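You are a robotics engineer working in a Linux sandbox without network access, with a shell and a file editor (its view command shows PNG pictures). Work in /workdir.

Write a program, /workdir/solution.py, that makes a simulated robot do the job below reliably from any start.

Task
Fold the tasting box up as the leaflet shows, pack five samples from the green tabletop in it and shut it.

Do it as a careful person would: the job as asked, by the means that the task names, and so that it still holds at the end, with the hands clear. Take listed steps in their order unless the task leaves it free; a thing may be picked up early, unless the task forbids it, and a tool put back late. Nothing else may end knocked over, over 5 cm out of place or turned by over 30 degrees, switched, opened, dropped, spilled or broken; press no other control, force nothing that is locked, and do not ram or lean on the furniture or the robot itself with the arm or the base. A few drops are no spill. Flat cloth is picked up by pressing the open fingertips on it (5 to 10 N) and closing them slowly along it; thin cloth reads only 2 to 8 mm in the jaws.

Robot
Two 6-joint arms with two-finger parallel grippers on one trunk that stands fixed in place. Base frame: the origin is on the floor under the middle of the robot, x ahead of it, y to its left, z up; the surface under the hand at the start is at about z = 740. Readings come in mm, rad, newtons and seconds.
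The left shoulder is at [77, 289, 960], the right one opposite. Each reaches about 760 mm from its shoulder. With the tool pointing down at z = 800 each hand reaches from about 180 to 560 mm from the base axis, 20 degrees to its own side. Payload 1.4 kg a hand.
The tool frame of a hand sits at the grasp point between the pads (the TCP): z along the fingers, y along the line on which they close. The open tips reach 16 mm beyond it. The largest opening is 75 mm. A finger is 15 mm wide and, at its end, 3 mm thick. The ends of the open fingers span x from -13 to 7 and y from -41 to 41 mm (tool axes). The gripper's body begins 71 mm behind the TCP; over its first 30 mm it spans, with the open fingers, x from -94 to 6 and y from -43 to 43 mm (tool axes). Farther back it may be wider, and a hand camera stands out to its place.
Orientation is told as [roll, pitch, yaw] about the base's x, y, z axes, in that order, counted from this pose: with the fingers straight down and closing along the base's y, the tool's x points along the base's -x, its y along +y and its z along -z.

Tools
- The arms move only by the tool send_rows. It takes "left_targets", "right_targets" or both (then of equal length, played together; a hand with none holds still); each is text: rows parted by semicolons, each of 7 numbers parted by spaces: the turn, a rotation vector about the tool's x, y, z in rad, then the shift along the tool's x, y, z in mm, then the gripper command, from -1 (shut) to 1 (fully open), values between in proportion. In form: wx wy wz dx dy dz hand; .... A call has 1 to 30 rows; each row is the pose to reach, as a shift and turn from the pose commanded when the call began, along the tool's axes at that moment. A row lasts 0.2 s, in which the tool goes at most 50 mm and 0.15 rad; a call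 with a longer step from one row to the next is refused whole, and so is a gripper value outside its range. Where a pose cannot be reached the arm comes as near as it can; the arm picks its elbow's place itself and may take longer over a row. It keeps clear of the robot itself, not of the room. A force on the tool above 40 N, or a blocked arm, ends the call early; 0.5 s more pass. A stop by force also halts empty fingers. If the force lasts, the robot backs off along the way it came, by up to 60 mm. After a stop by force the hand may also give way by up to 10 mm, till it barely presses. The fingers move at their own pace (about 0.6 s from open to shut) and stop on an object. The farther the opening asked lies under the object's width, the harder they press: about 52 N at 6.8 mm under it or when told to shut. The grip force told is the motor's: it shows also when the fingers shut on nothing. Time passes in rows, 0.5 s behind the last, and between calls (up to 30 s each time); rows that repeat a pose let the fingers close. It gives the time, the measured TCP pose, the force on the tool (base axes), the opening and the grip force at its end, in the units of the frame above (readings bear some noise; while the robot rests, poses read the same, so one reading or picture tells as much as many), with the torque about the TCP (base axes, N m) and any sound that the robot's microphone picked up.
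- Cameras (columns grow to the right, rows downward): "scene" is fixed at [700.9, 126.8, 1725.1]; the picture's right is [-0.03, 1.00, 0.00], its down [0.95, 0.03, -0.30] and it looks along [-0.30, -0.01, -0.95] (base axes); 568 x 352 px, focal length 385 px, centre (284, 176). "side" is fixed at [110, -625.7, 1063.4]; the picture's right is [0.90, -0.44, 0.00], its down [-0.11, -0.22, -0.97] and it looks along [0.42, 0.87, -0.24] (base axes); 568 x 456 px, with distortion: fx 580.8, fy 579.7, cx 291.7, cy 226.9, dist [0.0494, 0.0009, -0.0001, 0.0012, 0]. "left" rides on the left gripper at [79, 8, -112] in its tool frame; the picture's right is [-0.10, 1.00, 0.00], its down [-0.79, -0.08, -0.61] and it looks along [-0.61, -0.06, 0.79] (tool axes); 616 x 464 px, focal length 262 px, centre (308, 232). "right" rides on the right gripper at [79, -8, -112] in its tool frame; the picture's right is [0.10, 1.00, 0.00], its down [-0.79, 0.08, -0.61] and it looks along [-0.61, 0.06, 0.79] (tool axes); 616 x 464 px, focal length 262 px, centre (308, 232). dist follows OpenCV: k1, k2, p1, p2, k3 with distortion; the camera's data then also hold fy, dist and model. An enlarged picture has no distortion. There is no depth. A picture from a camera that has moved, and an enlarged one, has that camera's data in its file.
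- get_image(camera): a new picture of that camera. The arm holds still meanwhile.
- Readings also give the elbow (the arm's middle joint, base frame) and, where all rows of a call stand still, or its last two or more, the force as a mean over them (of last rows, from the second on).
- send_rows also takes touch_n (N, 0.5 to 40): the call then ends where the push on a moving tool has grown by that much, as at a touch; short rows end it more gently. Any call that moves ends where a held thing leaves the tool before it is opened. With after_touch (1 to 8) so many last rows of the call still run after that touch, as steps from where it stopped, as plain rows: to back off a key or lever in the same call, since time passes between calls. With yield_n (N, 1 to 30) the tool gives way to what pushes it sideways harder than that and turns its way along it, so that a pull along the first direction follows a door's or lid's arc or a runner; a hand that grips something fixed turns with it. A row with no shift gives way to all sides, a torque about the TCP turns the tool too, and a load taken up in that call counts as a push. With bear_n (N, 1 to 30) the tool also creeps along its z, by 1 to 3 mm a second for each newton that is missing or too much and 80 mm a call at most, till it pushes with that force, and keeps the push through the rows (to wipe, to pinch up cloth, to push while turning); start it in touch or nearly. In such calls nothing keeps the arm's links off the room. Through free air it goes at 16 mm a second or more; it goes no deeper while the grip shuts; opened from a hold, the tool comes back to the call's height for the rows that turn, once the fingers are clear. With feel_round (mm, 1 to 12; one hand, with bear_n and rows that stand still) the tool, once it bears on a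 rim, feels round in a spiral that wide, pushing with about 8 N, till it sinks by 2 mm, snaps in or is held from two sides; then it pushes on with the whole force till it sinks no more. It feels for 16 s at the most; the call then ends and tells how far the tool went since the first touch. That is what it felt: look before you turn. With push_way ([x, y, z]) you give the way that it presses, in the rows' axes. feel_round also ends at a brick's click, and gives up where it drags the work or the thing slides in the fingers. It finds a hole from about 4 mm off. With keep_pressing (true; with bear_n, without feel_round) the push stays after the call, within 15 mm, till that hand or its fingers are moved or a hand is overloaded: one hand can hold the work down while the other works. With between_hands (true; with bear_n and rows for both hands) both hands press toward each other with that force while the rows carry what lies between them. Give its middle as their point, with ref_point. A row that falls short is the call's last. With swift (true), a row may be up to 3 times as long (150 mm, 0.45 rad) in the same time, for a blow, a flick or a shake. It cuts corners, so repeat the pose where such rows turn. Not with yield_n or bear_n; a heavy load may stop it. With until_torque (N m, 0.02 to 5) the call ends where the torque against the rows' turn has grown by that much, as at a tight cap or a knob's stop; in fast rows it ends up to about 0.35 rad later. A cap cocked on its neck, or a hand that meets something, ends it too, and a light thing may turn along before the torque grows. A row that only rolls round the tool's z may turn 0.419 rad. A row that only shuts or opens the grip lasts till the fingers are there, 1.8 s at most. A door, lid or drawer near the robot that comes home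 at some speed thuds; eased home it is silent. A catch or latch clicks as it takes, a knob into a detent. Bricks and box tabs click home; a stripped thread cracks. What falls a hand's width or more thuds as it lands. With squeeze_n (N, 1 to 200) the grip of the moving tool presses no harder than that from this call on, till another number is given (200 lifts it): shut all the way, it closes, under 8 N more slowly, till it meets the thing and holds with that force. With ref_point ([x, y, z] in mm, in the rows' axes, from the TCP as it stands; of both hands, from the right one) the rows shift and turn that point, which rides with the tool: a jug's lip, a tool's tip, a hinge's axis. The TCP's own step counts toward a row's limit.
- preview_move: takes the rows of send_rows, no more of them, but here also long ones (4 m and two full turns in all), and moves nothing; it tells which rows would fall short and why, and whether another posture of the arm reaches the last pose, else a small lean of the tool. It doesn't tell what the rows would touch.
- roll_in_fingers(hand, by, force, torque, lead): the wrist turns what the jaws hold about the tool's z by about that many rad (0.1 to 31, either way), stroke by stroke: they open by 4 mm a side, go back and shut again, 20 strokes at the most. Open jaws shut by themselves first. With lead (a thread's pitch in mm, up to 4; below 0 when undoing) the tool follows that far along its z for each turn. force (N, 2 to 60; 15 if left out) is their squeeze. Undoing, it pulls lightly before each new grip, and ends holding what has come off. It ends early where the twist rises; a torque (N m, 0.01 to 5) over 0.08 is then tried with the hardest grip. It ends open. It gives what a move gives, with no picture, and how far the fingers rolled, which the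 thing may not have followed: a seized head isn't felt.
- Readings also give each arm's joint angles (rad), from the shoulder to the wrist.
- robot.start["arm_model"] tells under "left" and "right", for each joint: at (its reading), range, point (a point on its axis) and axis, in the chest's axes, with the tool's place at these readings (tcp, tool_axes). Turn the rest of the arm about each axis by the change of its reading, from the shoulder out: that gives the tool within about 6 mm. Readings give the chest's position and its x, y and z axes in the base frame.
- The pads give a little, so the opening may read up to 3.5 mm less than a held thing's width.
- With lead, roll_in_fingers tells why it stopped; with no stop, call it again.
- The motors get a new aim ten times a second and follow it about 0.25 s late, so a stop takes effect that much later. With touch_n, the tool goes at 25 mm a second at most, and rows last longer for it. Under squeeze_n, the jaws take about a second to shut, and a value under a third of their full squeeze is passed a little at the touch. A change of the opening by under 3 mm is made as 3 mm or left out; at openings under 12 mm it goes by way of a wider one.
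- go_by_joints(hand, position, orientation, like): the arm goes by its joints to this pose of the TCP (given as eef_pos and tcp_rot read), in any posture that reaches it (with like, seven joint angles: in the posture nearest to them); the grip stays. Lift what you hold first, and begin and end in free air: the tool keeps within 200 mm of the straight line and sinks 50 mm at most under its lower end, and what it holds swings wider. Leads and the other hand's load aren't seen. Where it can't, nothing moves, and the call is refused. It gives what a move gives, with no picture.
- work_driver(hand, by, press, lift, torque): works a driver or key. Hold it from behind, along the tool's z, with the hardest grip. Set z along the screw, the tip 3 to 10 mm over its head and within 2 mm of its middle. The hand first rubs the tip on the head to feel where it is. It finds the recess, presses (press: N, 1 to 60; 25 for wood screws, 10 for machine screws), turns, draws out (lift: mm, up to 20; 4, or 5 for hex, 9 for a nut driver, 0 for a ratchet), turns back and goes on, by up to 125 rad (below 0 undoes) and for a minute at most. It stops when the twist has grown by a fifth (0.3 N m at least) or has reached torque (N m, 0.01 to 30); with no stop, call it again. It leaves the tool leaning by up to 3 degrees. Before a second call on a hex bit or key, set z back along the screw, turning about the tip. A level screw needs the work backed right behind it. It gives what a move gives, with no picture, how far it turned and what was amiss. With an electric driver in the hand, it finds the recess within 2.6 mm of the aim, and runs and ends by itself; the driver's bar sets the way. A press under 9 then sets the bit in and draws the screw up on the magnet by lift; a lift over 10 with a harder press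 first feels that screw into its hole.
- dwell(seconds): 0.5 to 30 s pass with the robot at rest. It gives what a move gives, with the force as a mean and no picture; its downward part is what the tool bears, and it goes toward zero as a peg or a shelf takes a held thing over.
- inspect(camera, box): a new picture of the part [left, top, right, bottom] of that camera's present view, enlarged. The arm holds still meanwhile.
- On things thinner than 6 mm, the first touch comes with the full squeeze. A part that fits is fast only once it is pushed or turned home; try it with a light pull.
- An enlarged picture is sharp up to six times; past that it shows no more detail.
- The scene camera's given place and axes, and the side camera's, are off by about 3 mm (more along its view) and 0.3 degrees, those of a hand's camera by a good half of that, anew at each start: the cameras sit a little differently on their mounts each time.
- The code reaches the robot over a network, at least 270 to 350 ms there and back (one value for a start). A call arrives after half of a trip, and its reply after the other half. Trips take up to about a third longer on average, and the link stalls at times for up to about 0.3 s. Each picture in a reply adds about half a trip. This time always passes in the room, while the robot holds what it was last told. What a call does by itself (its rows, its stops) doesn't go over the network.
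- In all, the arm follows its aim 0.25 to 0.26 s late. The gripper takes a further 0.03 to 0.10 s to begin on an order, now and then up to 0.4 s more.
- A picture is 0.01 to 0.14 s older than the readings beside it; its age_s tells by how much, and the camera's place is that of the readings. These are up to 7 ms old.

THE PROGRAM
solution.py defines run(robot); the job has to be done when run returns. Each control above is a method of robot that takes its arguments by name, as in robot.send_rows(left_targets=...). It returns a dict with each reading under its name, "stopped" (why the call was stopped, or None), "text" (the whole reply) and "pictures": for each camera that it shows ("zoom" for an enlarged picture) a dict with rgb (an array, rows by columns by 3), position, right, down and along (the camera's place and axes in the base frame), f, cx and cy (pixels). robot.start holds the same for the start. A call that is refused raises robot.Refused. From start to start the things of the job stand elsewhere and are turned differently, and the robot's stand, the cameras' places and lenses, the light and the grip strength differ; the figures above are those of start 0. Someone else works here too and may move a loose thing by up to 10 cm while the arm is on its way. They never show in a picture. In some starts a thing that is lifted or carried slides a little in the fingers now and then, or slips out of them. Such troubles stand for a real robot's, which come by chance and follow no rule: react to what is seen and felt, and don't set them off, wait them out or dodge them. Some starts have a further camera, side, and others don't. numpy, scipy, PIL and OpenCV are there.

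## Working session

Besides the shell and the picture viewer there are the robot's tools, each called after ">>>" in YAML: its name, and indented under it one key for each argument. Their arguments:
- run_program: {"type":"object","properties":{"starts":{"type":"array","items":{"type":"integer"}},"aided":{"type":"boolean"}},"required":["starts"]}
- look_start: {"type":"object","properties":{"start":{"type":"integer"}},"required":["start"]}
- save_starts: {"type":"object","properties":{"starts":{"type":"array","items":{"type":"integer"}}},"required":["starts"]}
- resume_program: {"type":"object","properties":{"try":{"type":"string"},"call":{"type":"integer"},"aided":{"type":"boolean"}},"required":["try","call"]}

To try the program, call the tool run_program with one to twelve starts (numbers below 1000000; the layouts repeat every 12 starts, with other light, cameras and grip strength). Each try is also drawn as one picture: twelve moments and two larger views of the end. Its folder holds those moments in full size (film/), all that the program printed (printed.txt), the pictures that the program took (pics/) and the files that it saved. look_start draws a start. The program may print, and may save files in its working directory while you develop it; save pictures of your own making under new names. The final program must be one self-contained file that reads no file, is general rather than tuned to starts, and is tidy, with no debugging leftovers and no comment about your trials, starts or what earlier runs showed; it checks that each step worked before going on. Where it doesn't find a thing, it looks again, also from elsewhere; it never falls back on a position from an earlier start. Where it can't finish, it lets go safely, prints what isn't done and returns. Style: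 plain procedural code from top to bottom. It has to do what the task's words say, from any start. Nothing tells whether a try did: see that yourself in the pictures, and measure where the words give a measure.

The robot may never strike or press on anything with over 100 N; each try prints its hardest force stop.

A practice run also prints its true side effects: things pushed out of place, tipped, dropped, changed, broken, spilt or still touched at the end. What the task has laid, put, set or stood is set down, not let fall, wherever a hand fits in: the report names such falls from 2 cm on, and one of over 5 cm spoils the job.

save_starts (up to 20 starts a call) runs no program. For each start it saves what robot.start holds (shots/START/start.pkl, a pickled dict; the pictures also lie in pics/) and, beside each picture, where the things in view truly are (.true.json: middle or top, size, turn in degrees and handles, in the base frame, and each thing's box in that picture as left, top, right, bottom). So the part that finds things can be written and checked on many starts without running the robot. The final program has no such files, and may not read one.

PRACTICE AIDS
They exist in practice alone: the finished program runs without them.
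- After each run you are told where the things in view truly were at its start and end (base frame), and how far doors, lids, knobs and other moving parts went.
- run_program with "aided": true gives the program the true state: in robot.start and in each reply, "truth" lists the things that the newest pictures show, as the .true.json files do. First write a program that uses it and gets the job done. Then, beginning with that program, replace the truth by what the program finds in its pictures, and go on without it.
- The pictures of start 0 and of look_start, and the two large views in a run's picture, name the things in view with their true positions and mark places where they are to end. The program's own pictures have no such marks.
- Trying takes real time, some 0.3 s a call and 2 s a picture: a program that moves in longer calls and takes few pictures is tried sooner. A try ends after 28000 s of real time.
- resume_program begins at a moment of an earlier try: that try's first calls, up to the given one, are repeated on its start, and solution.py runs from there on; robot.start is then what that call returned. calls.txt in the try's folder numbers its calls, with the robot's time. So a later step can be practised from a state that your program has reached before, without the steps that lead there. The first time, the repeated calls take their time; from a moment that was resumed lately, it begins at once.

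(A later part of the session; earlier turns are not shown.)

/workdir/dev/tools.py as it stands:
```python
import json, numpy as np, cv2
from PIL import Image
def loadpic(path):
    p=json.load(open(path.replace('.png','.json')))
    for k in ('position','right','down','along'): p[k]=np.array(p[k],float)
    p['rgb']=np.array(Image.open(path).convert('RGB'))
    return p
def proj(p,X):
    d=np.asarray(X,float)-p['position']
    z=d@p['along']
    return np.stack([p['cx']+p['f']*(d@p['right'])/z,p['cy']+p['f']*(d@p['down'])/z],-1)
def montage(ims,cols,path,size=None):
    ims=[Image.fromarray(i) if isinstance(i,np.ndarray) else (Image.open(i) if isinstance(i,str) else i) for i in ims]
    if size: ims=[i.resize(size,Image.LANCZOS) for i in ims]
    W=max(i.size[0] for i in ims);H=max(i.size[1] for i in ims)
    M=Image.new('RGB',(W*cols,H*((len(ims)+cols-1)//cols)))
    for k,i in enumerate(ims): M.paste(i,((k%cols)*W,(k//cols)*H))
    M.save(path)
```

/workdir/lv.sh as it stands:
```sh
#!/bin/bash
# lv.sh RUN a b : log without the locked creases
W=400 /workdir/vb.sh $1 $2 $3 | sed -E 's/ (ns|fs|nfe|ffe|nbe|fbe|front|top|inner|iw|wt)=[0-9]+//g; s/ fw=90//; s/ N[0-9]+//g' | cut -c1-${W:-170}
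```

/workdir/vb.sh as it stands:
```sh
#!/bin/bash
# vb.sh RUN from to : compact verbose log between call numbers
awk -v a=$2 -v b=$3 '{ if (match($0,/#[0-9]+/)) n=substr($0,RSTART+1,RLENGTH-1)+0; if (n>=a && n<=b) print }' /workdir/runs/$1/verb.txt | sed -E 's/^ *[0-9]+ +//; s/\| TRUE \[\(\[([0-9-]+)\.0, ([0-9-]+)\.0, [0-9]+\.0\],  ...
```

```bash
cd /workdir && ls runs/055_start3 runs/055_start3/film | head -40; grep -n "^27[0-4]" runs/055_start3/calls.txt | cut -c1-200; W=400 ./vb.sh 055_start3 271 273; echo; W=300 ./lv.sh 055_start7 239 345 | awk 'NR<200' | cut -c1-150
```

```text
runs/055_start3:
calls.txt
film
film.png
log.pkl
pics
printed.txt
snaps.pkl
solution.py
verb.txt

runs/055_start3/film:
00_0s.png
01_35s.png
02_81s.png
03_120s.png
04_170s.png
05_240s.png
06_300s.png
07_428s.png
08_602s.png
09_745s.png
10_874s.png
11_980s.png
270:270 685.5 s get_image
271:271 686.0 s inspect
272:272 693.3 s send_rows
273:273 697.7 s send_rows
274:274 700.2 s send_rows
#271 look r moved 13: front=40 ns=78 nfe=84 nbe=80 fs=77 ffe=79 fbe=82 x=440 y=84 yaw=-0 |443,87,0 nbe=87 ns=90 iw=1 wt=1 nfe=86 fw=39 ffe=78
#273 roll_front r[37 -66 55] e[2 7 42] F[6 5 12] w0 N43 |444,88,0 wt=87 nbe=87 iw=1 ns=90 fw=90 ffe=100 nfe=90 fs=89

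#239 look l moved 2: x=398 y=161 yaw=0 |402,167,0
==== #239 fold_front
#240 take_side l[-103 41 70] e[-1 -1 0] F[5 -2 -1] w50.1 |402,167,0
#242 look l moved 0: x=398 y=161 yaw=0 |402,167,0
#243 pinch l[-100 43 18] e[-3 1 3] F[-5 -2 6] w2 |398,166,1
#246 raise_front l[-88 43 17] e[9 1 2] F[1 0 19] w2 r[28 -198 95] e[-7 1 -6] F[8 3 -3] w74.9 |413,170,3 fw=40
#248 look r moved 11: x=409 y=163 yaw=2 |413,170,3 fw=40
#249 roll_front l[-104 47 17] e[2 3 2] F[-3 6 20] w2 r[30 -196 55] e[-5 0 -7] F[6 1 -1] w15.5 |402,71,0 fw=40
#251 look r moved 11: x=398 y=66 yaw=-0 |402,71,0 fw=40
#253 roll_front r[22 -72 10] e[-13 1 -3] F[7 7 -1] w8.7 |403,71,1
#254 lock_front r[27 -66 15] e[-8 7 -10] F[0 1 -5] w21.8 |403,71,0 fw=88
#255 lock_front r[27 -71 16] e[-8 2 -9] F[0 0 0] w8.7 |403,71,1
#256 lock_front r[26 -71 14] e[-9 2 -7] F[-1 -1 9] w8.7 |403,71,1
#257 lock_front r[24 -72 10] e[-11 1 -7] F[3 4 20] w8.7 |403,71,1
#258 lock_front r[23 -73 9] e[-12 0 -4] F[1 1 27] w8.7 |403,71,1
#259 lock_front r[21 -73 4] e[-14 0 -5] F[4 3 29] w8.7 |403,71,1
#260 send_rows STOP stopped in row 4 (right hand): the arm was blocked; the commanded pose is now the measured one {'stopped in row 4 (right hand)': '
#261 let_go r[18 -73 98] e[0 -1 -12] F[1 -1 -3] w30.8 |403,71,1
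#262 let_go l[-74 47 142] e[23 -13 32] F[-1 -2 -3] w23.9 |415,70,1
#263 look moved 13: x=412 y=64 yaw=1 |415,70,1
#265 work_on_front r[36 -73 68] e[1 0 -2] F[2 1 3] w35.8 |415,70,1
#267 look r moved 0: x=411 y=64 yaw=1 |415,70,1
#268 lock_front r[36 -74 24] e[1 -1 -1] F[-9 -6 1] w21.8 |415,70,1
#269 lock_front r[35 -74 25] e[0 -1 0] F[-8 -5 2] w8.8 |416,68,1
#270 lock_front r[34 -74 23] e[-1 -1 2] F[-2 0 13] w8.8 |416,68,1
#271 lock_front r[32 -75 20] e[-3 -2 3] F[1 2 23] w8.8 |416,68,1
#272 lock_front r[30 -76 17] e[-5 -3 4] F[-3 -1 27] w8.8 |416,68,1
#273 send_rows STOP stopped in row 5 (right hand): the arm was blocked; the commanded pose is now the measured one {'stopped in row 5 (right hand)': '
#274 let_go r[25 -76 99] e[0 -1 -11] F[1 -1 -3] w30.8 |416,68,1
#275 let_go l[-92 74 174] e[16 -8 23] F[-2 -2 -3] w46.1 |416,68,1
#276 look moved 2: x=412 y=62 yaw=1 |416,68,1
#278 work_on_front r[35 -72 67] e[0 1 -3] F[8 6 -2] w35.8 |416,68,1
#280 look r moved 0: x=412 y=62 yaw=1 |416,68,1
#281 lock_front r[36 -74 25] e[1 -1 0] F[-9 -6 2] w21.8 |416,68,1
#282 lock_front r[35 -74 25] e[0 -1 0] F[-6 -6 0] w9 |416,65,1
#283 lock_front r[34 -74 23] e[-1 -1 2] F[0 0 13] w9 |416,65,1
#284 lock_front r[32 -75 20] e[-3 -2 3] F[2 2 22] w9 |416,65,1
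#285 lock_front r[32 -76 18] e[-3 -3 5] F[2 3 28] w9 |416,65,1
#286 lock_front r[29 -77 12] e[-6 -4 3] F[2 2 30] w9 |416,65,1
#287 send_rows STOP stopped in row 4 (right hand): the arm was blocked; the commanded pose is now the measured one {'stopped in row 4 (right hand)': '
#288 let_go r[25 -75 98] e[1 0 -12] F[0 -1 -4] w30.9 |416,65,1
#289 look moved 2: x=412 y=60 yaw=1 |416,65,1
#291 work_on_front r[35 -73 67] e[0 0 -3] F[9 5 -1] w35.8 |416,65,1
#293 look r moved 0: x=412 y=60 yaw=1 |416,65,1
#294 lock_front r[36 -75 25] e[1 -2 0] F[-8 -6 1] w21.8 |416,65,1
#295 lock_front r[36 -74 25] e[1 -1 0] F[-6 -4 1] w9 |416,63,1
#296 lock_front r[35 -74 23] e[0 -1 2] F[1 2 13] w9 |416,63,1
#297 send_rows {'heard': 'click, click'}
#297 lock_front r[34 -75 21] e[-1 -2 4] F[-1 0 22] w9 |416,63,1
#298 work_on_front l[-95 79 175] e[14 -6 24] F[0 0 -1] w30 r[33 -173 109] e[3 -3 -1] F[7 2 -1] w30 |416,63,1
#301 look l r moved 2: x=413 y=58 yaw=1 |416,63,1
==== #301 raise_back_wall
#302 find_samples r[-146 -533 193] e[-2 2 -2] F[4 -4 0] w75 |416,63,1
samples [[419, -196, 29], [534, -229, -10], [318, -232, 1], [252, -230, -6], [511, -107, 1]]
#304 bring_tray l[-118 422 182] e[6 -3 -13] F[-5 -4 -3] w74.9 |416,63,1
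#305 hold_tray r[-45 -67 74] e[-3 6 0] F[0 -1 3] w36 |416,63,1
#307 look r moved 1: back=-1 lid=1 x=412 y=58 yaw=1 |416,63,1
#308 settle r[-44 -68 74] e[-2 5 0] F[1 2 2] w36 |416,63,1
#309 settle r[-42 -75 71] e[0 -2 -3] F[3 6 -2] w36 |416,63,1
#310 settle r[-43 -76 74] e[-1 -3 0] F[0 0 -4] w36 |416,63,1
#311 settle r[-40 -75 77] e[2 -2 3] F[-2 -5 1] w36 |416,63,1
#312 pinch r[-39 -71 15] e[3 2 1] F[1 -1 5] w8.5 |416,64,1
place back=-1 lid=1 x=420 y=120 yaw=61 room 30
#314 look_at_tray r[-38 -78 15] e[4 -5 1] F[-14 -4 2] w8.4 |443,113,62 bw=-1
#315 look moved 4: back=-2 lid=-2 x=423 y=119 yaw=62 tip=40 |443,113,62 bw=-1
#316 look_at_tray l[129 270 -9] e[1 -1 1] F[-1 2 2] w61.9 |443,113,62
#318 look l moved 4: back=7 lid=-9 x=427 y=117 yaw=62 tip=36 |444,113,62
#319 settle l[130 266 9] e[1 -5 5] F[1 -1 2] w61.9 |444,113,62
#320 settle l[129 269 5] e[0 -3 1] F[2 0 2] w61.9 |444,113,62
#321 settle l[128 271 3] e[-1 0 -1] F[2 -1 1] w61.9 |444,113,62
#322 pinch l[118 224 3] e[-2 -2 -2] F[-1 3 1] w2 |446,111,62 flw=-2 l=-7
#324 raise_back l[129 55 162] e[9 -3 12] F[-19 3 0] w2.2 r[-39 -69 10] e[4 -1 0] F[10 -2 3] w8.5 |435,123,58 flw=-8 l=-2
#326 look_at_tray l[134 198 156] e[5 0 3] F[0 -1 -3] w62 r[-42 -70 10] e[1 -3 1] F[-10 -5 2] w8.5 |430,121,61 flw=-2
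#328 look l moved 1: back=47 lid=-2 x=425 y=117 yaw=60 tip=12 |430,121,61 flw=-2
#329 checkpoint l[127 171 202] e[2 2 4] F[1 -2 -2] w62 r[-37 -70 10] e[4 0 0] F[8 5 -1] w8.5 |426,125,61 flw=-2
==== #329 fold_wings_and_flap
#330 bring_tray l[244 300 181] e[1 -6 -14] F[-5 -6 -3] w75 |428,124,61 bw=43
#331 look_at_tray r[-39 -73 11] e[2 -4 1] F[-8 -5 2] w8.4 |430,120,61 bw=42
#332 look moved 1: back=43 lid=-2 fw=-2 x=425 y=117 yaw=60 tip=14 |431,121,61 bw=42
#333 look_at_tray l[124 221 133] e[-5 -2 2] F[-1 2 2] w62 |431,121,61 flw=-2
#335 look l moved 2: back=45 lid=-2 fw=-3 x=427 y=116 yaw=60 tip=10 |431,121,61 flw=-2
#336 settle l[130 211 137] e[1 -8 2] F[1 0 3] w62 |431,121,61 flw=-1
#337 settle l[130 217 136] e[1 -2 1] F[5 2 0] w62 |431,121,61 flw=-1
#338 pinch l[119 183 103] e[-1 -3 -1] F[-1 2 2] w2 |435,120,61 flw=-4 l=-6
#339 fold_panel l[71 179 120] e[4 2 6] F[6 -1 2] w2.1 |434,123,60 flw=149 l=-5 lf=-16
#341 look_at_tray l[98 192 171] e[4 -1 8] F[0 -2 -3] w30 |436,122,60 flw=88 lf=-7 l=-2
#343 look l moved 4: back=36 lid=-2 fw=89 x=429 y=120 yaw=60 tip=16 |436,122,60 flw=88 lf=-7 l=-2
#344 bring_tray l[239 302 182] e[0 -6 -13] F[-5 -4 -4] w74.6 r[-42 -67 11] e[3 0 2] F[8 4 -1] w8.4 |425,125,61 bw=38
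STUCK no room for the box on the table
#345 let_go r[-41 -69 86] e[5 -2 8] F[-1 -1 -4] w36.4 |425,125,61
```

```bash
cd /workdir && cat dev/z_dev.py; cat /tmp/s2.py; W=400 ./vb.sh 055_start7 253 298 | grep lock_front | sed -E 's/ (ns|fs|nfe|ffe|nbe|fbe)=[0-9]+//g' | cut -c1-130
```

```text
# ================================================================ DEV ONLY
import pickle, copy, time, glob, os, traceback
np.set_printoptions(precision=1, suppress=True, linewidth=200)
LOG, SNAP, VERB = [], [], []
def say(*a):
    VERB.append('%4.0f ' % S.reply['t'] + ' '.join(map(str, a)))
def fmt(b):
    return ' '.join('%s=%.0f' % (''.join(w[0] for w in k.split()) if ' ' in k else k, v) for k, v in b.items() if abs(v) > 0.5 or k in PLACE)
def state():
    return copy.deepcopy({k: v for k, v in vars(S).items() if k not in ('robot', 'reply', 'overview')})
class Spy:
    def __init__(s, robot): s.r, s.n, s.start, s.Refused = robot, 0, robot.start, robot.Refused
    def __getattr__(s, name):
        def call(**k):
            r = getattr(s.r, name)(**k); s.n += 1
            LOG.append(dict(n=s.n, call=name, r={a: b for a, b in r.items() if a not in ('pictures', 'text')},
                            arm={h: (a.command.copy(), a.aim.copy(), a.slip.copy(), a.push.copy()) for h, a in S.arm.items()}))
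            if r.get('pictures'): S.__dict__['_pic'] = list(r['pictures'].values())[0]
            extra = {a: r[a] for a in r if a not in s.start and 'mean' not in a and 'allow' not in a and 'so far' not in a and a not in ('truth', 'taken') and 'times;' not in a}
            if extra or r.get('stopped'): say('#%d' % s.n, name, 'STOP %s' % r['stopped'] if r.get('stopped') else '', extra)
            return r
        return call
def wrap(name, after=None, before=None):
    if name not in globals(): return
    f = globals()[name]
    def g(*a, **k):
        if before: before(*a, **k)
        r = f(*a, **k)
        if after: after(r, *a, **k)
        return r
    globals()[name] = g
def _took(v, camera, *a, **k):
    p = S.__dict__.pop('_pic')
    if not DRY: LOG[-1]['view'] = dict(cam=camera, png=cv2.imencode('.png', p['rgb'])[1], pic={a: b for a, b in p.items() if a != 'rgb'}, camera=v.camera, cast=S.lens[camera].cast,
                           clear=np.packbits(v.clear > 0), box=dict(getattr(S, 'box', {})))
    v.n = S.robot.n
wrap('take', _took)
def _fitted(r, hand, sightings):
    LOG[-1]['sightings'] = (hand, list(sightings), r)
wrap('fit_errors', _fitted)
def _calibrated(r, hand):
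    e = [x for x in LOG if 'sightings' in x][-1]['sightings']
    say('cal', hand, r, len(e[1]), e[2][1]); say('   ', e[2][0])
wrap('calibrate', _calibrated)
def _looked(r, *hands, **k):
    LOG[-1]['box'] = dict(S.box)
    say('#%d' % S.robot.n, 'look', *[h[0] for h in hands], 'moved %.0f:' % r, fmt(S.box), truth())
wrap('look', _looked)
def truth():
    t = S.reply.get('truth') or []
    s = ' '.join('%s=%.0f' % (''.join(w[0] for w in x['name'][12:].replace('left', 'near').replace('right', 'far').split()), x['now']) for x in t if abs(x.get('now', 0)) > 1)
    if 'pack' in STEP: s = str([(*[int(c) for c in x['centre']], int(x['yaw'])) for x in t if x['name'] == 'sample'])
    return '| TRUE %s %s' % ([(x['centre'], x['yaw'], x.get('tilt')) for x in t if x['name'] == 'tasting box'], s) if t else ''
def where(h):
    B = frame_of(S.box); a = apply(inv(B) @ here(h), TIP)
    return '%s%s e%s F%s w%.1f N%.0f' % (h[0], a.round().astype(int), (a - apply(inv(B) @ S.arm[h].aim, TIP)).round().astype(int), np.round(S.reply[h + '_wrist_force']).astype(int), opening(h), S.reply[h + '_grasp_force'])
def _play(*a, **k):
    global _hands
    _hands = [h for h in SIGN if S.arm[h].rows]
def _played(r, *a, **k):
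    import sys
    f = sys._getframe(2)
    while f.f_code.co_name in ('g', 'dwell', 'take', 'look'): f = f.f_back
    if _hands and hasattr(S, 'set') and f.f_code.co_name not in ('calibrate', 'find_blank'): say('  #%d' % S.robot.n, f.f_code.co_name, *[where(h) for h in _hands], truth())
wrap('play', _played, _play)
wrap('look_at_sample', lambda r, a: say('#%d' % S.robot.n, 'sample', [round(a[k]) for k in PLACE], truth()))
wrap('find_samples', lambda r, *a: say('samples', [[round(a[k]) for k in PLACE] for a in S.samples]))
wrap('find_blank', lambda r: say('blank', fmt(r)))
wrap('best_place', lambda r, *a: say('place', fmt(r), 'room %.0f' % room_around(r)))
wrap('survey', lambda r, v: say('table edge', S.table[:, 0, 0].min(), 'left', S.table[:, 0, 1].max()))
_glide = glide
def glide(hand, T=None, *a, **k):
    try: return _glide(hand, T, *a, **k)
    except Halted:
        import sys
        f = sys._getframe(1); A = S.arm[hand].aim if T is None else T
        say('UNREACHABLE', hand, f.f_code.co_name, f.f_lineno, f.f_back.f_code.co_name, f.f_back.f_lineno, apply(A, TIP).round(), joints_for(hand, A)); raise
def dump():
    pickle.dump(dict(log=LOG, snap=SNAP), open('log.pkl', 'wb')); open('verb.txt', 'w').write('\n'.join(VERB) + '\n')
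DRY = False
def checkpoint(tag):
    play(); SNAP.append(dict(tag=tag, n=S.robot.n, t=S.reply['t'], state=state())); say('==== #%d' % S.robot.n, tag)
def restore(robot):
    """in a resumed try: the state saved by an earlier try at this very moment"""
    key = (round(robot.start['t'], 1), robot.start['left_eef_pos'], robot.start['right_eef_pos'])
    for f in sorted(glob.glob('/workdir/runs/*/snaps.pkl'), reverse=True):
        for c in pickle.load(open(f, 'rb')):
            if abs(c['t'] - key[0]) < 4 and np.abs(np.subtract(c['at'], key[1:])).max() < 1.5:
                vars(S).update({'locked': {}, **c['state']}); S.robot, S.reply = Spy(robot), robot.start; S.robot.n = c['n']
                print('restored', f.split('/')[-2], c['tag']); return c['tag']
    raise Exception('no checkpoint at %s' % (key,))
FIRST, LAST, STEP = None, None, ''
def run(robot):
    global STEP
    t0 = time.time(); steps_ = [f.__name__ for _, f in STEPS]; times = []
    try:
        if robot.start['t'] > 1: k = steps_.index(restore(robot))
        else: begin(Spy(robot)); note_lenses(robot.start['pictures']); k = 0
        for STEP in steps_[k:]:
            if STEP != steps_[0]: checkpoint(STEP); SNAP[-1]['at'] = (S.reply['left_eef_pos'], S.reply['right_eef_pos']); times.append('%s#%d' % (''.join(w[0] for w in STEP.split('_')), S.robot.n))
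            if STEP == LAST: break
            if STEP == 'raise_back_wall' and not S.locked: S.locked = {'front': 90, 'top': 83, 'inner': 97, **{name: 90 for s in END for name in (side(s), ear(s, -1))}}; S.box.update(S.locked)
            do(globals().get('dry_' + STEP) if DRY and 'dry_' + STEP in globals() else globals()[STEP])
        else: STEP = 'END'
        play(); print('reached', STEP, *times, 'wall %.0f' % (time.time() - t0))
    except Stuck as why:
        print('STUCK in', STEP, why, *times); say('STUCK', why); let_go()
    except Exception:
        print('CRASH in', STEP, *times, traceback.format_exc()[-700:])
    finally:
        if not DRY: dump(); pickle.dump([c for c in SNAP if 'at' in c], open('snaps.pkl', 'wb'))
def dry_get_ready():
    S.box, S.set, S.doubt, S.locked, S.packed = find_blank(), {}, (), {}, []; survey(S.overview); find_samples(5)
exec(open('/workdir/dev/fin.py').read())
S.arm={h:SimpleNamespace(errors=USUAL_ERRORS) for h in SIGN}
for run,h,ns in (('055_start8','left',(146,147,161,162,168,169,183,184)),('055_start5','left',(129,130))):
    for e in runlog(run)['log']:
        if e['n'] in ns:
            r=e['r']; cmd,aim,slip,push=e['arm'][h]; qc,mc=solve_joints(h,cmd); P=apply(cmd,CORNERS); i=P[:,0].argmin()
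            print(e['n'],'cmd',cmd[:3,3].round(),cmd[:3,2].round(2),'q',qc.round(2),'room %.0f'%room_behind(cmd),P[i].round(),'read',np.round(r[h+'_eef_pos']),r[h+'_wrist_force'],'X' if any('reach' in k for k in r) else '')
#254 lock_front r[27 -66 15] e[-8 7 -10] F[0 1 -5] w21.8 N1 |403,71,0 iw=91 fw=88 wt=72
#255 lock_front r[27 -71 16] e[-8 2 -9] F[0 0 0] w8.7 N30 |403,71,1 iw=110 fw=90 wt=70
#256 lock_front r[26 -71 14] e[-9 2 -7] F[-1 -1 9] w8.7 N30 |403,71,1 iw=110 fw=90 wt=70
#257 lock_front r[24 -72 10] e[-11 1 -7] F[3 4 20] w8.7 N30 |403,71,1 iw=110 fw=90 wt=71
#258 lock_front r[23 -73 9] e[-12 0 -4] F[1 1 27] w8.7 N30 |403,71,1 iw=109 fw=90 wt=71
#259 lock_front r[21 -73 4] e[-14 0 -5] F[4 3 29] w8.7 N30 |403,71,1 iw=108 fw=90 wt=72
#268 lock_front r[36 -74 24] e[1 -1 -1] F[-9 -6 1] w21.8 N0 |415,70,1 iw=104 fw=90 wt=75
#269 lock_front r[35 -74 25] e[0 -1 0] F[-8 -5 2] w8.8 N37 |416,68,1 wt=76 iw=104 fw=90
#270 lock_front r[34 -74 23] e[-1 -1 2] F[-2 0 13] w8.8 N36 |416,68,1 wt=76 iw=104 fw=90
#271 lock_front r[32 -75 20] e[-3 -2 3] F[1 2 23] w8.8 N37 |416,68,1 wt=76 iw=104 fw=90
#272 lock_front r[30 -76 17] e[-5 -3 4] F[-3 -1 27] w8.8 N37 |416,68,1 wt=76 iw=104 fw=90
#281 lock_front r[36 -74 25] e[1 -1 0] F[-9 -6 2] w21.8 N0 |416,68,1 wt=76 iw=103 fw=90
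#282 lock_front r[35 -74 25] e[0 -1 0] F[-6 -6 0] w9 N30 |416,65,1 iw=103 wt=77 fw=90
#283 lock_front r[34 -74 23] e[-1 -1 2] F[0 0 13] w9 N30 |416,65,1 iw=103 wt=77 fw=90
#284 lock_front r[32 -75 20] e[-3 -2 3] F[2 2 22] w9 N29 |416,65,1 iw=103 wt=78 fw=90
#285 lock_front r[32 -76 18] e[-3 -3 5] F[2 3 28] w9 N30 |416,65,1 iw=102 wt=78 fw=90
#286 lock_front r[29 -77 12] e[-6 -4 3] F[2 2 30] w9 N30 |416,65,1 iw=102 wt=79 fw=90
#294 lock_front r[36 -75 25] e[1 -2 0] F[-8 -6 1] w21.8 N0 |416,65,1 wt=79 fw=90 iw=100
#295 lock_front r[36 -74 25] e[1 -1 0] F[-6 -4 1] w9 N29 |416,63,1 wt=80 iw=100 fw=90
#296 lock_front r[35 -74 23] e[0 -1 2] F[1 2 13] w9 N29 |416,63,1 wt=80 iw=100 fw=90
#297 lock_front r[34 -75 21] e[-1 -2 4] F[-1 0 22] w9 N29 |416,63,1 wt=80 iw=100 fw=90
```

```bash
cd /workdir && cat dev/final/g_lid.py; cat dev/final/b_box.py | sed -n 1,94p; grep -n "def room_around" -A22 dev/final/e_look.py
```

```text
# ---------------------------------------------------------------- steps 6 and 7: back wall, wings, tuck flap
# The right hand holds the tray by its front wall and turns and tips it, so that the left hand gets at the lid.

def pointing(point, along, backs):
    """A tool at this point, its fingers pointing `along` and their broad backs turned toward `backs`."""
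    z = np.array(along) / np.linalg.norm(along)
    y = np.cross(backs, z) / np.linalg.norm(np.cross(backs, z))
    return pose(np.c_[np.cross(y, z), y, z], point)


TRAY_GRIP = tool((-42, -73, 14), 0, (-33, 0), frame=np.eye(4))
PINCHES = {'far wing': pointing((120, 243, 0), (-0.2, -1, 0), X), 'near wing': pointing((-120, 243, 0), (0.2, -1, 0), -X),
           'flap': pointing((45, 297, 0), (0.3, -1, 0), X)}
STAND_OFF = shift(0, 0, -46)
TRUNK_X = 165


def pinch_on(name, box, **angles):
    return panel_frames({**box, **angles})[name] @ PINCHES[name]


def box_top():
    return placed(BOX, S.box, BOX.rim)[:, 2].max() - TABLE


def hold_tray():
    """The right hand pinches the doubled front wall from above."""
    travel(R, shift(0, 0, 60) @ frame_of(S.box) @ TRAY_GRIP, 75, 36)
    if look(R) > 15:
        raise Halted('the box has moved')
    glide(R, shift(0, 0, 60) @ frame_of(S.box) @ TRAY_GRIP)
    settle(R)
    glide(R, frame_of(S.box) @ TRAY_GRIP, 10)
    wait(R, 1)
    pinch(R)
    S.grip = TRAY_GRIP


def tip_tray(degrees):
    for S.box['tip'] in np.linspace(S.box['tip'], degrees, 2 + int(abs(degrees - S.box['tip']) / 8))[1:].tolist():
        glide(R, frame_of(S.box) @ S.grip, 10, 0.06)


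def release_tray():
    tip_tray(0)
    S.grip = None
    wait(R, 2)
    wait(R, 3, 36)
    rise(R, 78, 20)


def look_at_tray(*hands, unsure=()):
    """Checks that the tray is still held, and notes how it lies in the fingers."""
    play()
    if not holds_card(R):
        S.grip, S.box['tip'] = None, 0
        raise Halted('the tray has slipped out of the fingers')
    look(*hands, unsure=unsure)
    if S.grip is None:
        raise Halted('the tray had to be put down')
    S.grip = inv(frame_of(S.box)) @ S.arm[R].aim


def bring_tray(handiest, tip, left_poses):
    """Takes the tray to a place at which, tipped, it leaves the left hand free to take left_poses(box), and tips it."""
    def suits(box, spare):
        margin, tipped = 0.02 + spare / 100, {**box, 'tip': tip}
        return (all(reachable(R, frame_of(b) @ TRAY_GRIP, margin) for b in (box, tipped))
                and all(reachable(L, T, margin) for T in left_poses(tipped)))

    for _ in range(3):
        park(L, box_top() + 25)
        play()
        if S.grip is None:
            hold_tray()
        tip_tray(0)
        goal = S.box if suits(S.box, 2) else best_place(suits, handiest)
        level = next(box for box in ({**goal, 'yaw': goal['yaw'] - less} for less in range(0, 180, 5))
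                     if placed(BOX, box, BOX.rim)[:, 0].min() > TRUNK_X)
        for box in (S.box, route(level), level, {**level, 'tip': tip}, {**goal, 'tip': tip}):
            glide(R, shift(0, 0, 3) @ frame_of(box) @ S.grip, 10, 0.055)
        S.box = {**goal, 'tip': tip}
        glide(R, frame_of(S.box) @ S.grip, rows=2)
        look_at_tray()
        if suits({**S.box, 'tip': 0}, -1):
            return
    raise Halted('the tray did not get to its place')


def take_panel(name):
    """The left hand comes up to the panel from its free end and pinches it."""
    travel(L, pinch_on(name, S.box) @ STAND_OFF, box_top() + 20, 62)
    look_at_tray(L)
    glide(L, pinch_on(name, S.box) @ STAND_OFF, 15)
    settle(L)
    glide(L, pinch_on(name, S.box), 12)
    wait(L, 1)
    pinch(L)


def leave_panel(width):
    wait(L, 1)
    wait(L, 3, width)
    glide(L, S.arm[L].aim @ STAND_OFF, 15)
    look_at_tray(L, unsure=S.doubt)
    tip_tray(0)
    together()


def raise_back():
    """The left hand holds the lid up by a wing while the tray is let down, and then bends the back wall upright."""
    def poses(box):
        return [pinch_on('far wing', box) @ STAND_OFF] + [pinch_on('far wing', box, tip=t, back=b, lid=l)
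                                                          for t, b, l in ((0, 54, 0), (0, 104, -10))]

    def bend(tip, back, lid, force):
        S.box.update(tip=tip, back=back, lid=lid)
        frame, left, right = panel_frames(S.box)['lid'], pinch_on('far wing', S.box), frame_of(S.box) @ S.grip
        hinge, push = apply(frame, LID_V * Y), force * frame[:3, 2]
        glide(L, left, 50, 0.15, wrench(left, push, hinge), rows=5)
        glide(R, right, 50, 0.15, wrench(right, -push, hinge) + np.r_[-6 * Z * (tip == 0 < force), 0, 0, 0], rows=5)
        together()

    S.doubt, bent = ('back', 'lid'), S.box['back'] + S.box['lid']
    tip = max(0, 40 - bent)
    bring_tray((420, 120, 55), tip, poses)
    take_panel('far wing')
    for stage in ((30, 12, 0, 1.3), (20, 26, 0, 2), (10, 40, 0, 2.6), (0, 54, 0, 3.2), (0, 70, 0, 5), (0, 82, 0, 6),
                  (0, 94, -4, 7), (0, 104, -10, 8)):
        if stage[1] > bent:
            bend(*stage)
    dwell(6)
    for stage in ((0, 75, 5, 0), (0, 55, 10, 0), (10, 43, 11, 0)):
        bend(*stage)
    leave_panel(62)


def raise_back_wall():
    park(R)
    find_samples(5)
    persist('raising the back wall', lambda: S.box['back'] > 30, raise_back)


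def fold_panel(name, top, rest, seconds, tip, handiest):
    """Pinches a wing or the flap and turns it about its crease to `top`, from where it springs back to `rest`."""
    def poses(box):
        turned = [pinch_on(name, box, **{name: angle}) for angle in (S.box[name], rest, top / 2, top)]
        return turned + [T @ STAND_OFF for T in turned[:2]]

    S.doubt = (name,)
    bring_tray(handiest, tip, poses)
    take_panel(name)
    for angle in np.linspace(S.box[name], top, 13)[1:]:
        glide(L, pinch_on(name, S.box, **{name: angle}), rad=0.12)
    wait(L, 3)
    dwell(seconds)
    S.set[name] = holds_card(L)
    for S.box[name] in np.linspace(top, rest, 6)[1:].tolist():
        glide(L, pinch_on(name, S.box), rad=0.14)
    leave_panel(30)


def fold_wings_and_flap():
    for name, least, *how in (('far wing', 76, 155, 88, 8, 12, (445, 115, 70)), ('near wing', 76, 155, 88, 8, 15, (445, 115, 70)),
                              ('flap', 35, 102, 49, 0.5, 0, (420, 80, 0))):
        persist(f'folding the {name}', lambda: S.set.get(name) and S.box[name] > least, lambda: fold_panel(name, *how))
    park(L, box_top() + 25)
    release_tray()
# ---------------------------------------------------------------- the box and the samples

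CARD = 3.0
NEAR, FAR = -1, 1
END = {NEAR: 'near', FAR: 'far'}
SIDE_U, SIDE_HEIGHT, EAR_V, WALL_V, LID_V, FLAP_V = 96.5, 51.0, 73.3, 76.5, 127.7, 270.2


def mirrored(points):
    return points + [(-u, v) for u, v in points[::-1]]


def make_panels():
    """name: (parent, a point of the crease, the crease's axis, outline), in the flat blank."""
    panels = {
        'floor': (None, None, None, mirrored([(96.5, -76.5), (96.5, 76.5)])),
        'front': ('floor', -WALL_V * Y, -X, mirrored([(96.5, -76.5), (97.6, -82), (97.6, -127.5)])),
        'top': ('front', -127.5 * Y, -X, mirrored([(93.6, -127.5), (93.6, -134.3)])),
        'inner': ('top', -134.3 * Y, -X, mirrored([(93.5, -134.3), (90.7, -182.5), (70.5, -182.5), (68.8, -185.4),
                                                   (37.2, -185.4), (35.5, -182.5)])),
        'back': ('floor', WALL_V * Y, X, mirrored([(96.3, 76.5), (96.3, 127.7)])),
        'lid': ('back', LID_V * Y, X, mirrored([(92.2, 127.7), (92.2, 270.2)])),
        'flap': ('lid', FLAP_V * Y, X, mirrored([(86.8, 270.2), (75.3, 312.4)])),
    }
    side = np.array([(96.5, -73.3), (147.3, -73.3), (147.3, 73.3), (96.5, 73.3)])
    ear = np.array([(99.5, 73.3), (145.3, 73.3), (145.3, 112.5), (135.2, 131.8), (99.5, 131.8)])
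    wing = np.array([(92.2, 134), (100.5, 135.5), (109, 141), (117.5, 151), (126, 164), (134.6, 180.7),
                     (134.6, 246.7), (92.2, 263)])
    for s, end in END.items():
        panels[end + ' side'] = ('floor', s * SIDE_U * X, -s * Y, side * (s, 1))
        panels[end + ' front ear'] = (end + ' side', -EAR_V * Y, -X, ear * (s, -1))
        panels[end + ' back ear'] = (end + ' side', EAR_V * Y, X, ear * (s, 1))
        panels[end + ' wing'] = ('lid', s * 92.2 * X, -s * Y, wing * (s, 1))
    return panels


PANELS = make_panels()
CREASES = list(PANELS)[1:]
PLACE = ('x', 'y', 'yaw')


def frame_of(thing):
    """The frame of a box or sample: a dict of x, y, yaw, and perhaps z, tilt, roll and a tip about the front edge."""
    turn = rot(Z, np.radians(thing['yaw'])) @ rot(X, np.radians(thing.get('tilt', 0)))
    turn = turn @ rot(Y, np.radians(thing.get('roll', 0)))
    return pose(turn, (thing['x'], thing['y'], TABLE + thing.get('z', 0))) @ turn_about(-78 * Y, X, thing.get('tip', 0))


def distance(a, b):
    return np.hypot(a['x'] - b['x'], a['y'] - b['y'])


def panel_frames(box):
    """Each panel's frame; the box's dict also holds the creases' angles under the panels' names."""
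    frames = {'floor': frame_of(box) @ shift(0, 0, CARD / 2)}
    for name, (parent, point, axis, _) in PANELS.items():
        if parent:
            frames[name] = frames[parent] @ turn_about(point, axis, box.get(name, 0))
    return frames


def make_shape(plates, frames, is_thing, is_ground):
    """A thing made of plates (part, outline, lowest z, highest z), with points on their edges and inside them."""
    layers, rim, inside = [], [], []
    names = list(dict.fromkeys(plate[0] for plate in plates))
    for name, outline, low, high in plates:
        part, outline = names.index(name), np.array(outline, float)
        following = np.roll(outline, -1, 0)
        edges = [(np.r_[a, z], np.r_[b, z]) for z in (low, high) for a, b in zip(outline, following)]
        layers += [(part, np.c_[outline, [z] * len(outline)]) for z in np.linspace(low, high, 2 + int(high - low) // 2)]
        for a, b in edges:
            length = np.linalg.norm(b - a)
            count = int(length / 5)
            rim += [np.r_[part, a + (b - a) * (k + 0.5) / count, (b - a) / length] for k in range(count)]
        pitch = max(6.0, np.ptp(outline, axis=0).min() / 5)
        grid = [np.arange(a + pitch / 2, b, pitch) for a, b in zip(outline.min(0), outline.max(0))]
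        inside += [(part, u, v, (low + high) / 2) for u in grid[0] for v in grid[1]
                   if cv2.pointPolygonTest(outline.astype(np.float32), (u, v), False) > 0]
    return SimpleNamespace(names=names, frames=frames, layers=layers, rim=np.array(rim), inside=np.array(inside),
                           is_thing=is_thing, is_ground=is_ground)


BOX = make_shape([(name, panel[3], -CARD / 2, CARD / 2) for name, panel in PANELS.items()], panel_frames,
                 lambda view: view.card, lambda view: view.green + view.wood)
SAMPLE = make_shape([('body', mirrored([(11.5, -19), (11.5, 41)]), 1, 21), ('body', mirrored([(6, -42), (6, -19)]), 6, 16)],
                    lambda sample: {'body': frame_of(sample)}, lambda view: view.clear - view.green,
                    lambda view: view.green)


def placed(shape, thing, rows):
    """Points of the shape, given as rows of (part, u, v, z), in the base frame."""
    frames = shape.frames(thing)
    T = np.array([frames[name] for name in shape.names])[rows[:, 0].astype(int)]
    return np.einsum('nij,nj->ni', T[:, :3, :3], rows[:, 1:4]) + T[:, :3, 3]
182:def room_around(box, height=60):
183-    """The least distance from the box's parts under this height to the samples and the other things on the table."""
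184-    points = placed(BOX, box, BOX.rim[::5])
185-    things = np.vstack([S.fixtures] + [placed(SAMPLE, sample, SAMPLE.rim)[:, :2] for sample in S.samples] + [(0, 0)])
186-    return cKDTree(things).query(points[points[:, 2] < TABLE + height, :2])[0].min()
187-
188-
189-# ---------------------------------------------------------------- calibration
190-
191-def sighting_poses(hand, count):
192-    """Poses of unlike postures from which this hand's camera sees much of the flat blank's outline."""
193-    random, lens = np.random.default_rng(0), S.lens[hand]
194-    outline = placed(BOX, S.box, outline_points(S.overview, BOX, S.box)[0])
195-    poses, joints = [], []
196-    while len(poses) < 12 * count:
197-        x, y, z, yaw, lean_x, lean_y = random.uniform((220, -100, 75, -130, -45, -45), (560, 380, 200, 130, 45, 45))
198-        T = tool((x, y, z), yaw, (lean_x, lean_y), frame=shift(0, 0, TABLE))
199-        hull = apply(T, CORNERS)
200-        if hull[:, 0].max() > S.box['x'] + 150 or hull[:, 2].min() < TABLE + 55 or room_behind(T) < 35:
201-            continue
202-        q, margin = solve_joints(hand, T)
203-        pixels = project(SimpleNamespace(camera=T @ S.arm[hand].mount, f=lens.f, centre=lens.centre), outline)
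204-        seen = ((pixels > 20) & (pixels < np.array(lens.size) * (0.97, 0.52))).all(1)
```

```bash
cd /workdir && cat dev/fin.py dev/dry2.py d12.sh | head -150; grep -n "def survey" -A32 dev/final/e_look.py
```

```text
# loads the final program's pieces into the caller's namespace, plus offline helpers
import glob,pickle,json,sys,time
for f in sorted(glob.glob('/workdir/dev/final/[a-z]_*.py')): exec(compile(open(f).read(),f,'exec'))
exec(open('/workdir/dev/tools.py').read())
np.set_printoptions(precision=2,suppress=True,linewidth=200)
def shot(n):
    s=pickle.load(open(f'/workdir/shots/{n}/start.pkl','rb'))
    tr=[x for f in glob.glob(f'/workdir/shots/{n}/pics/*.true.json') for x in (lambda j:j if isinstance(j,list) else j.get('things',j))(json.load(open(f)))]
    b=[x for x in tr if x['name']=='tasting box'][0]
    return s,dict(x=b['centre'][0],y=b['centre'][1],yaw=b['yaw']),sorted({(*x['centre'][:2],x['yaw']) for x in tr if x['name']=='sample'})
def draw(rgb,view,shape,thing,k=1):
    I=cv2.resize(rgb,None,fx=k,fy=k,interpolation=cv2.INTER_CUBIC)
    for p in outline_points(view,shape,thing)[1]: cv2.circle(I,tuple(int(round(((c+.5)*k-.5)*8)) for c in p),6,(0,0,255),-1,cv2.LINE_AA,3)
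    for p in find_edges(view,shape,thing,3)[2]: cv2.circle(I,tuple(int(round(((c+.5)*k-.5)*8)) for c in p),5,(255,0,0),-1,cv2.LINE_AA,3)
    return I
def classes(v): return (np.dstack([v.card,v.green+v.card*.8,v.wood]).clip(0,1)*255).astype(np.uint8)
def runlog(name): return pickle.load(open(glob.glob(f'/workdir/runs/{name}*/log.pkl')[0],'rb'))
def view_of(e):
    d=e['view']; rgb=cv2.imdecode(d['png'],1); v=make_view(dict(d['pic'],rgb=rgb),d['cast']); v.camera=d['camera']
    c=np.unpackbits(d['clear'])[:v.card.size].reshape(v.card.shape)
    for im in (v.card,v.green,v.wood,v.clear): im*=c
    v.rgb=rgb; return v
def shown(v,shape=None,thing=None):
    I=v.rgb.copy(); I[cv2.morphologyEx(v.clear.astype(np.uint8),cv2.MORPH_GRADIENT,np.ones((2,2)))>0]=(255,0,255)
    return draw(I,v,shape,thing) if shape else I
# dry run: perfect arms, pictures drawn from what the program expects. usage: dry2.py START [START..]
import sys,os,pickle,json,glob,importlib,numpy as np,cv2,time
sys.path.insert(0,'/workdir');sys.path.insert(0,'/workdir/dev');os.makedirs('/tmp/dry',exist_ok=True);os.chdir('/tmp/dry')
import solution as P, shape
from scipy.spatial.transform import Rotation as Rot
EDGE=[290,240,190,340,190,340,290,190,240,290,340,190];FOOT=[660,630,575,745,570,735,655,565,612,650,710,590]
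P.DRY=True; P.USUAL_ERRORS[:]=0; P.FRICTION[:]=0; P.STIFFNESS[:]*=float(os.environ.get('K',1000))
class Fake:
    class Refused(Exception): pass
    def __init__(s,n):
        s.start=pickle.load(open(f'/workdir/shots/{n}/start.pkl','rb'));s.T={h:P.read_pose(s.start,h) for h in P.SIGN};s.t=0;s.n=0;s.np=0;s.w={h:75 for h in P.SIGN};s.k=n%12
        tr=[x for f in glob.glob(f'/workdir/shots/{n}/pics/*.true.json') for x in (lambda j:j if isinstance(j,list) else j.get('things',j))(json.load(open(f)))]
        b=[x for x in tr if x['name']=='tasting box'][0]; s.box=dict(x=b['centre'][0],y=b['centre'][1],yaw=b['yaw'])
        s.samples=[dict(x=x,y=y,yaw=w+90) for x,y,w in sorted({(*x['centre'][:2],x['yaw']) for x in tr if x['name']=='sample'})]
        s.mount={h:P.inv(s.T[h])@P.camera_pose(s.start['pictures'][h]) for h in P.SIGN}; s.held=None; s.worst={}; s.sq=200
    def reply(s,**k):
        r=dict(s.start,pictures={});r['t']=s.t;s.n+=1
        for h in P.SIGN:
            r[h+'_gripper_width']=s.w[h] if s.w[h]>1 else 24.0 if h=='right' and s.held else 60.0 if h=='left' and s.sq==14 else getattr(P,'W0',2.6); r[h+'_grasp_force']=20
            r[h+'_eef_pos']=s.T[h][:3,3].tolist();r[h+'_tcp_rot']=Rot.from_matrix(s.T[h][:3,:3]@P.DOWN).as_euler('xyz').tolist()
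        return {**r,**k}
    def note(s,what,v,lim):
        if v<lim:
            key=(getattr(P,'STEP','?'),what); s.worst[key]=min(s.worst.get(key,(999,0)),(round(v),s.n))
    def send_rows(s,**k):
        R={h:[np.array(x.split(),float) for x in k[h+'_targets'].split(';')] for h in P.SIGN if h+'_targets' in k}
        prev=dict(s.T); s.sq=k.get('squeeze_n',s.sq)
        for i in range(len(list(R.values())[0])):
            T={h:s.T[h]@P.from_vector(R[h][i]) if h in R else s.T[h] for h in P.SIGN}
            for h in R:
                s.w[h]=(R[h][i][6]+1)*37.5; D=P.inv(prev[h])@T[h]
                assert np.linalg.norm(D[:3,3])<=50 and np.linalg.norm(P.turn_vector(D))<=.15,'step'
                pts=P.apply(T[h],np.vstack(P.hand_parts(s.w[h])))
                s.note(h+' trunk',P.room_behind(T[h]),1); s.note(h+' joints',100*P.solve_joints(h,T[h])[1],0)
                s.note(h+' leaflet',(FOOT[s.k]+0.3*(pts[:,2]-740)-pts[:,0])[pts[:,1]>-60].min(initial=99),10)
                if h=='right':
                    tip=P.apply(T[h],P.TIP)
                    if 'pack' in P.STEP and s.w[h]<1 and s.sq==200 and not s.held:
                        for x in s.samples:
                            if tip[2]<768 and np.hypot(x['x']-tip[0],x['y']-tip[1])<15: x.update(x=tip[0],y=tip[1])
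                    elif s.held and s.w[h]>26: s.held.update(x=tip[0],y=tip[1]); s.held=None
                    elif s.held: s.held.update(x=tip[0],y=tip[1])
                    elif s.w[h]<1 and tip[2]<760 and 'pack' in P.STEP: s.held=next((x for x in s.samples if np.hypot(x['x']-tip[0],x['y']-tip[1])<25),None)
            prev=T
            if i%2==0 or i==len(R[h])-1:
                d,zb,zf=shape.clearance(T,s.w); s.note('hands',d,22); s.note('body height',min(zb.values()),12)
        s.T=T; s.t+=.2*len(R[h])+.85
        return s.reply(**({'heard':'click, click'} if k.get('squeeze_n')==24 else {}))
    def go_by_joints(s,hand,position,orientation,**k):
        s.T[hand]=P.pose(Rot.from_euler('xyz',orientation).as_matrix()@P.DOWN,position);return s.reply()
    def dwell(s,seconds): s.t+=seconds; return s.reply()
    def get_image(s,camera,box=None):
        p=dict(s.start['pictures'][camera]); H,W=p['rgb'].shape[:2]; s.np+=1; s.t+=.5
        if camera in P.SIGN:
            C=s.T[camera]@s.mount[camera]; p.update(position=C[:3,3],right=C[:3,0],down=C[:3,1],along=C[:3,2])
        if box:
            z=W/(box[2]-box[0]); p.update(f=p['f']*z,cx=(p['cx']-box[0])*z,cy=(p['cy']-box[1])*z)
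        v=P.SimpleNamespace(camera=P.camera_pose(p),f=p['f'],centre=np.array([p['cx'],p['cy']])-.5,card=np.zeros((H,W)))
        px=np.stack(np.meshgrid(np.arange(W),np.arange(H)),-1).reshape(-1,2); g=P.on_plane(v,px,0).reshape(H,W,3)
        I=np.zeros((H,W,3))+(150,105,85); I[(g[...,0]>EDGE[s.k])&(g[...,0]<900)&(g[...,1]<400)&(g[...,1]>-600)]=(130,165,130)
        I[(g[...,0]>FOOT[s.k])&(g[...,0]<900)&(g[...,1]<350)&(g[...,1]>-60)]=(220,220,220)
        def paint(sh,th,c):
            m=cv2.resize(P.silhouette(v,sh,th).astype(np.float32),(W,H),interpolation=cv2.INTER_AREA)[...,None]; I[:]=I*(1-m)+m*c
        for x in s.samples: paint(P.SAMPLE,x,(110,30,30))
        paint(P.BOX,getattr(P.S,'box',s.box),(195,165,120))
        p['rgb']=(I*np.exp([P.S.lens[camera].cast[0],0,-P.S.lens[camera].cast[1]])).clip(0,255).astype(np.uint8)
        return s.reply(pictures={'zoom' if box else camera:p})
    def inspect(s,camera,box): return s.get_image(camera,box)
    def __getattr__(s,n): return lambda **k:s.reply()
from scipy.spatial import ConvexHull
def hand_gap(T,w,pts):
    p=P.apply(P.inv(T),pts); best=999
    for part in P.hand_parts(w):
        e=ConvexHull(part).equations; best=min(best,(p@e[:,:3].T+e[:,3]).max(1).min())
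    return best
_travel=P.travel
def travel(hand,T,*a,**k):
    n=len(P.S.arm[hand].rows); z0=P.tip_height(P.S.arm[hand].aim); _travel(hand,T,*a,**k)
    if not hasattr(P.S,'set'): return
    pts=np.vstack([P.placed(P.BOX,P.S.box,P.BOX.rim),P.placed(P.BOX,P.S.box,P.BOX.inside)])
    rows=P.S.arm[hand].rows[n:]
    if rows:
        g=[hand_gap(*r,pts) for r in rows]; P.FAKE.note(hand+' box from '+sys._getframe(1).f_code.co_name,min(g),min(10,g[0]-2))
P.travel=travel
if not os.environ.get('LOOK'):
    def look(*hands,**k): P.play(); P.S.robot.dwell(seconds=1); return 0
    P.look=look; P.look_at_sample=lambda s:None
for n in sys.argv[1:]:
    vars(P.S).clear(); P.LOG.clear(); P.VERB.clear(); P.SNAP.clear()
    f=Fake(int(n)); P.FAKE=f; t=time.time(); P.run(f); print('== start',n,'time %.0f calls %d pics %d cpu %.0f'%(f.t,f.n,f.np,time.time()-t),f.worst)
    if os.environ.get('V'): print('\n'.join(P.VERB))
#!/bin/bash
# dry run on several starts (default all 12), two at a time
cd /workdir; a=(${@:-0 1 2 3 4 5 6 7 8 9 10 11}); h=$(( (${#a[@]}+1)/2 )); : > /tmp/d2
V=1 python3 dev/dry2.py ${a[@]:0:$h} > /tmp/d1 2>&1 &
[ ${#a[@]} -gt 1 ] && V=1 python3 dev/dry2.py ${a[@]:$h} > /tmp/d2 2>&1; wait
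cat /tmp/d1 /tmp/d2 | grep -v "^ *[0-9]* *#\|====\|blank x\|samples \[\|table edge\|place.*fs=" | grep -v "~~~\|^$\|^  File\|^    " | cut -c1-300 | awk '!s[$0]++' | head -36
118:def survey(view):
119-    """Notes the tabletop's outline, and the large things on it that are to be kept clear of."""
120-    green = large_parts(from_above(view, view.green, 0) > 0.5, 8, 6000)
121-    corners = cv2.boxPoints(cv2.minAreaRect(MAP[green].astype(np.float32)))
122-    cut = [a + (b - a) * 85 / np.linalg.norm(b - a) for k in (1, -1) for a, b in zip(corners, np.roll(corners, k, 0))]
123-    S.table = cv2.convexHull(np.vstack([MAP[green], cut]).astype(np.float32))
124-    cells = np.argwhere(green)[:, ::-1]
125-    hull = cv2.convexHull(np.vstack([cells, cells + (0, 75)]).astype(np.int32))
126-    inside = cv2.fillConvexPoly(np.zeros(green.shape, np.uint8), hull, 1) > 0
127-    other = view.clear * (1 - view.green) * (ndimage.binary_dilation(silhouette(view, BOX, S.box, 1), iterations=3) == 0)
128-    S.covered = large_parts(inside & (from_above(view, other, 0) > 0.5), 44, 9000)
129-    S.fixtures = MAP[S.covered & ~ndimage.binary_erosion(S.covered)]
130-
131-
132-def within_table(point):
133-    """How far inside the tabletop's outline this point lies."""
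134-    return cv2.pointPolygonTest(S.table, (float(point[0]), float(point[1])), True)
135-
136-
137-def over_table(u, v, box=None):
138-    return within_table(apply(frame_of(box or S.box), (u, v, 0)))
139-
140-
141-def spot_samples(view):
142-    """The samples that this view shows on the green tabletop."""
143-    ground = from_above(view, view.green + view.card, 14)
144-    other = from_above(view, view.clear, 14) - ground
145-    a, b = np.meshgrid(*[np.arange(-60, 61, 2.0)] * 2, indexing='ij')
146-    yaws, scores = np.arange(-90, 90, 10), []
147-    for yaw in np.radians(yaws):
148-        u, v = np.abs(a * np.cos(yaw) + b * np.sin(yaw)), np.abs(b * np.cos(yaw) - a * np.sin(yaw))
149-        core, ring = (u < 10) & (v < 30), (u < 26) & (v < 58) & ((u > 19) | (v > 50))
150-        inside, around = cv2.filter2D(other, -1, core / core.sum()), cv2.filter2D(ground, -1, ring / ring.sum())
```

View /workdir/runs/055_start7/film/11_980s.png

```text
The path /workdir/runs/055_start7/film/11_980s.png does not exist. Please provide a valid path.
```

```bash
cd /workdir && f=$(ls runs/055_start7/film/11_*); cp $f /tmp/m.png; python3 -c "
from PIL import Image; im=Image.open('/tmp/m.png'); print(im.size)"
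```

```text
(640, 400)
```

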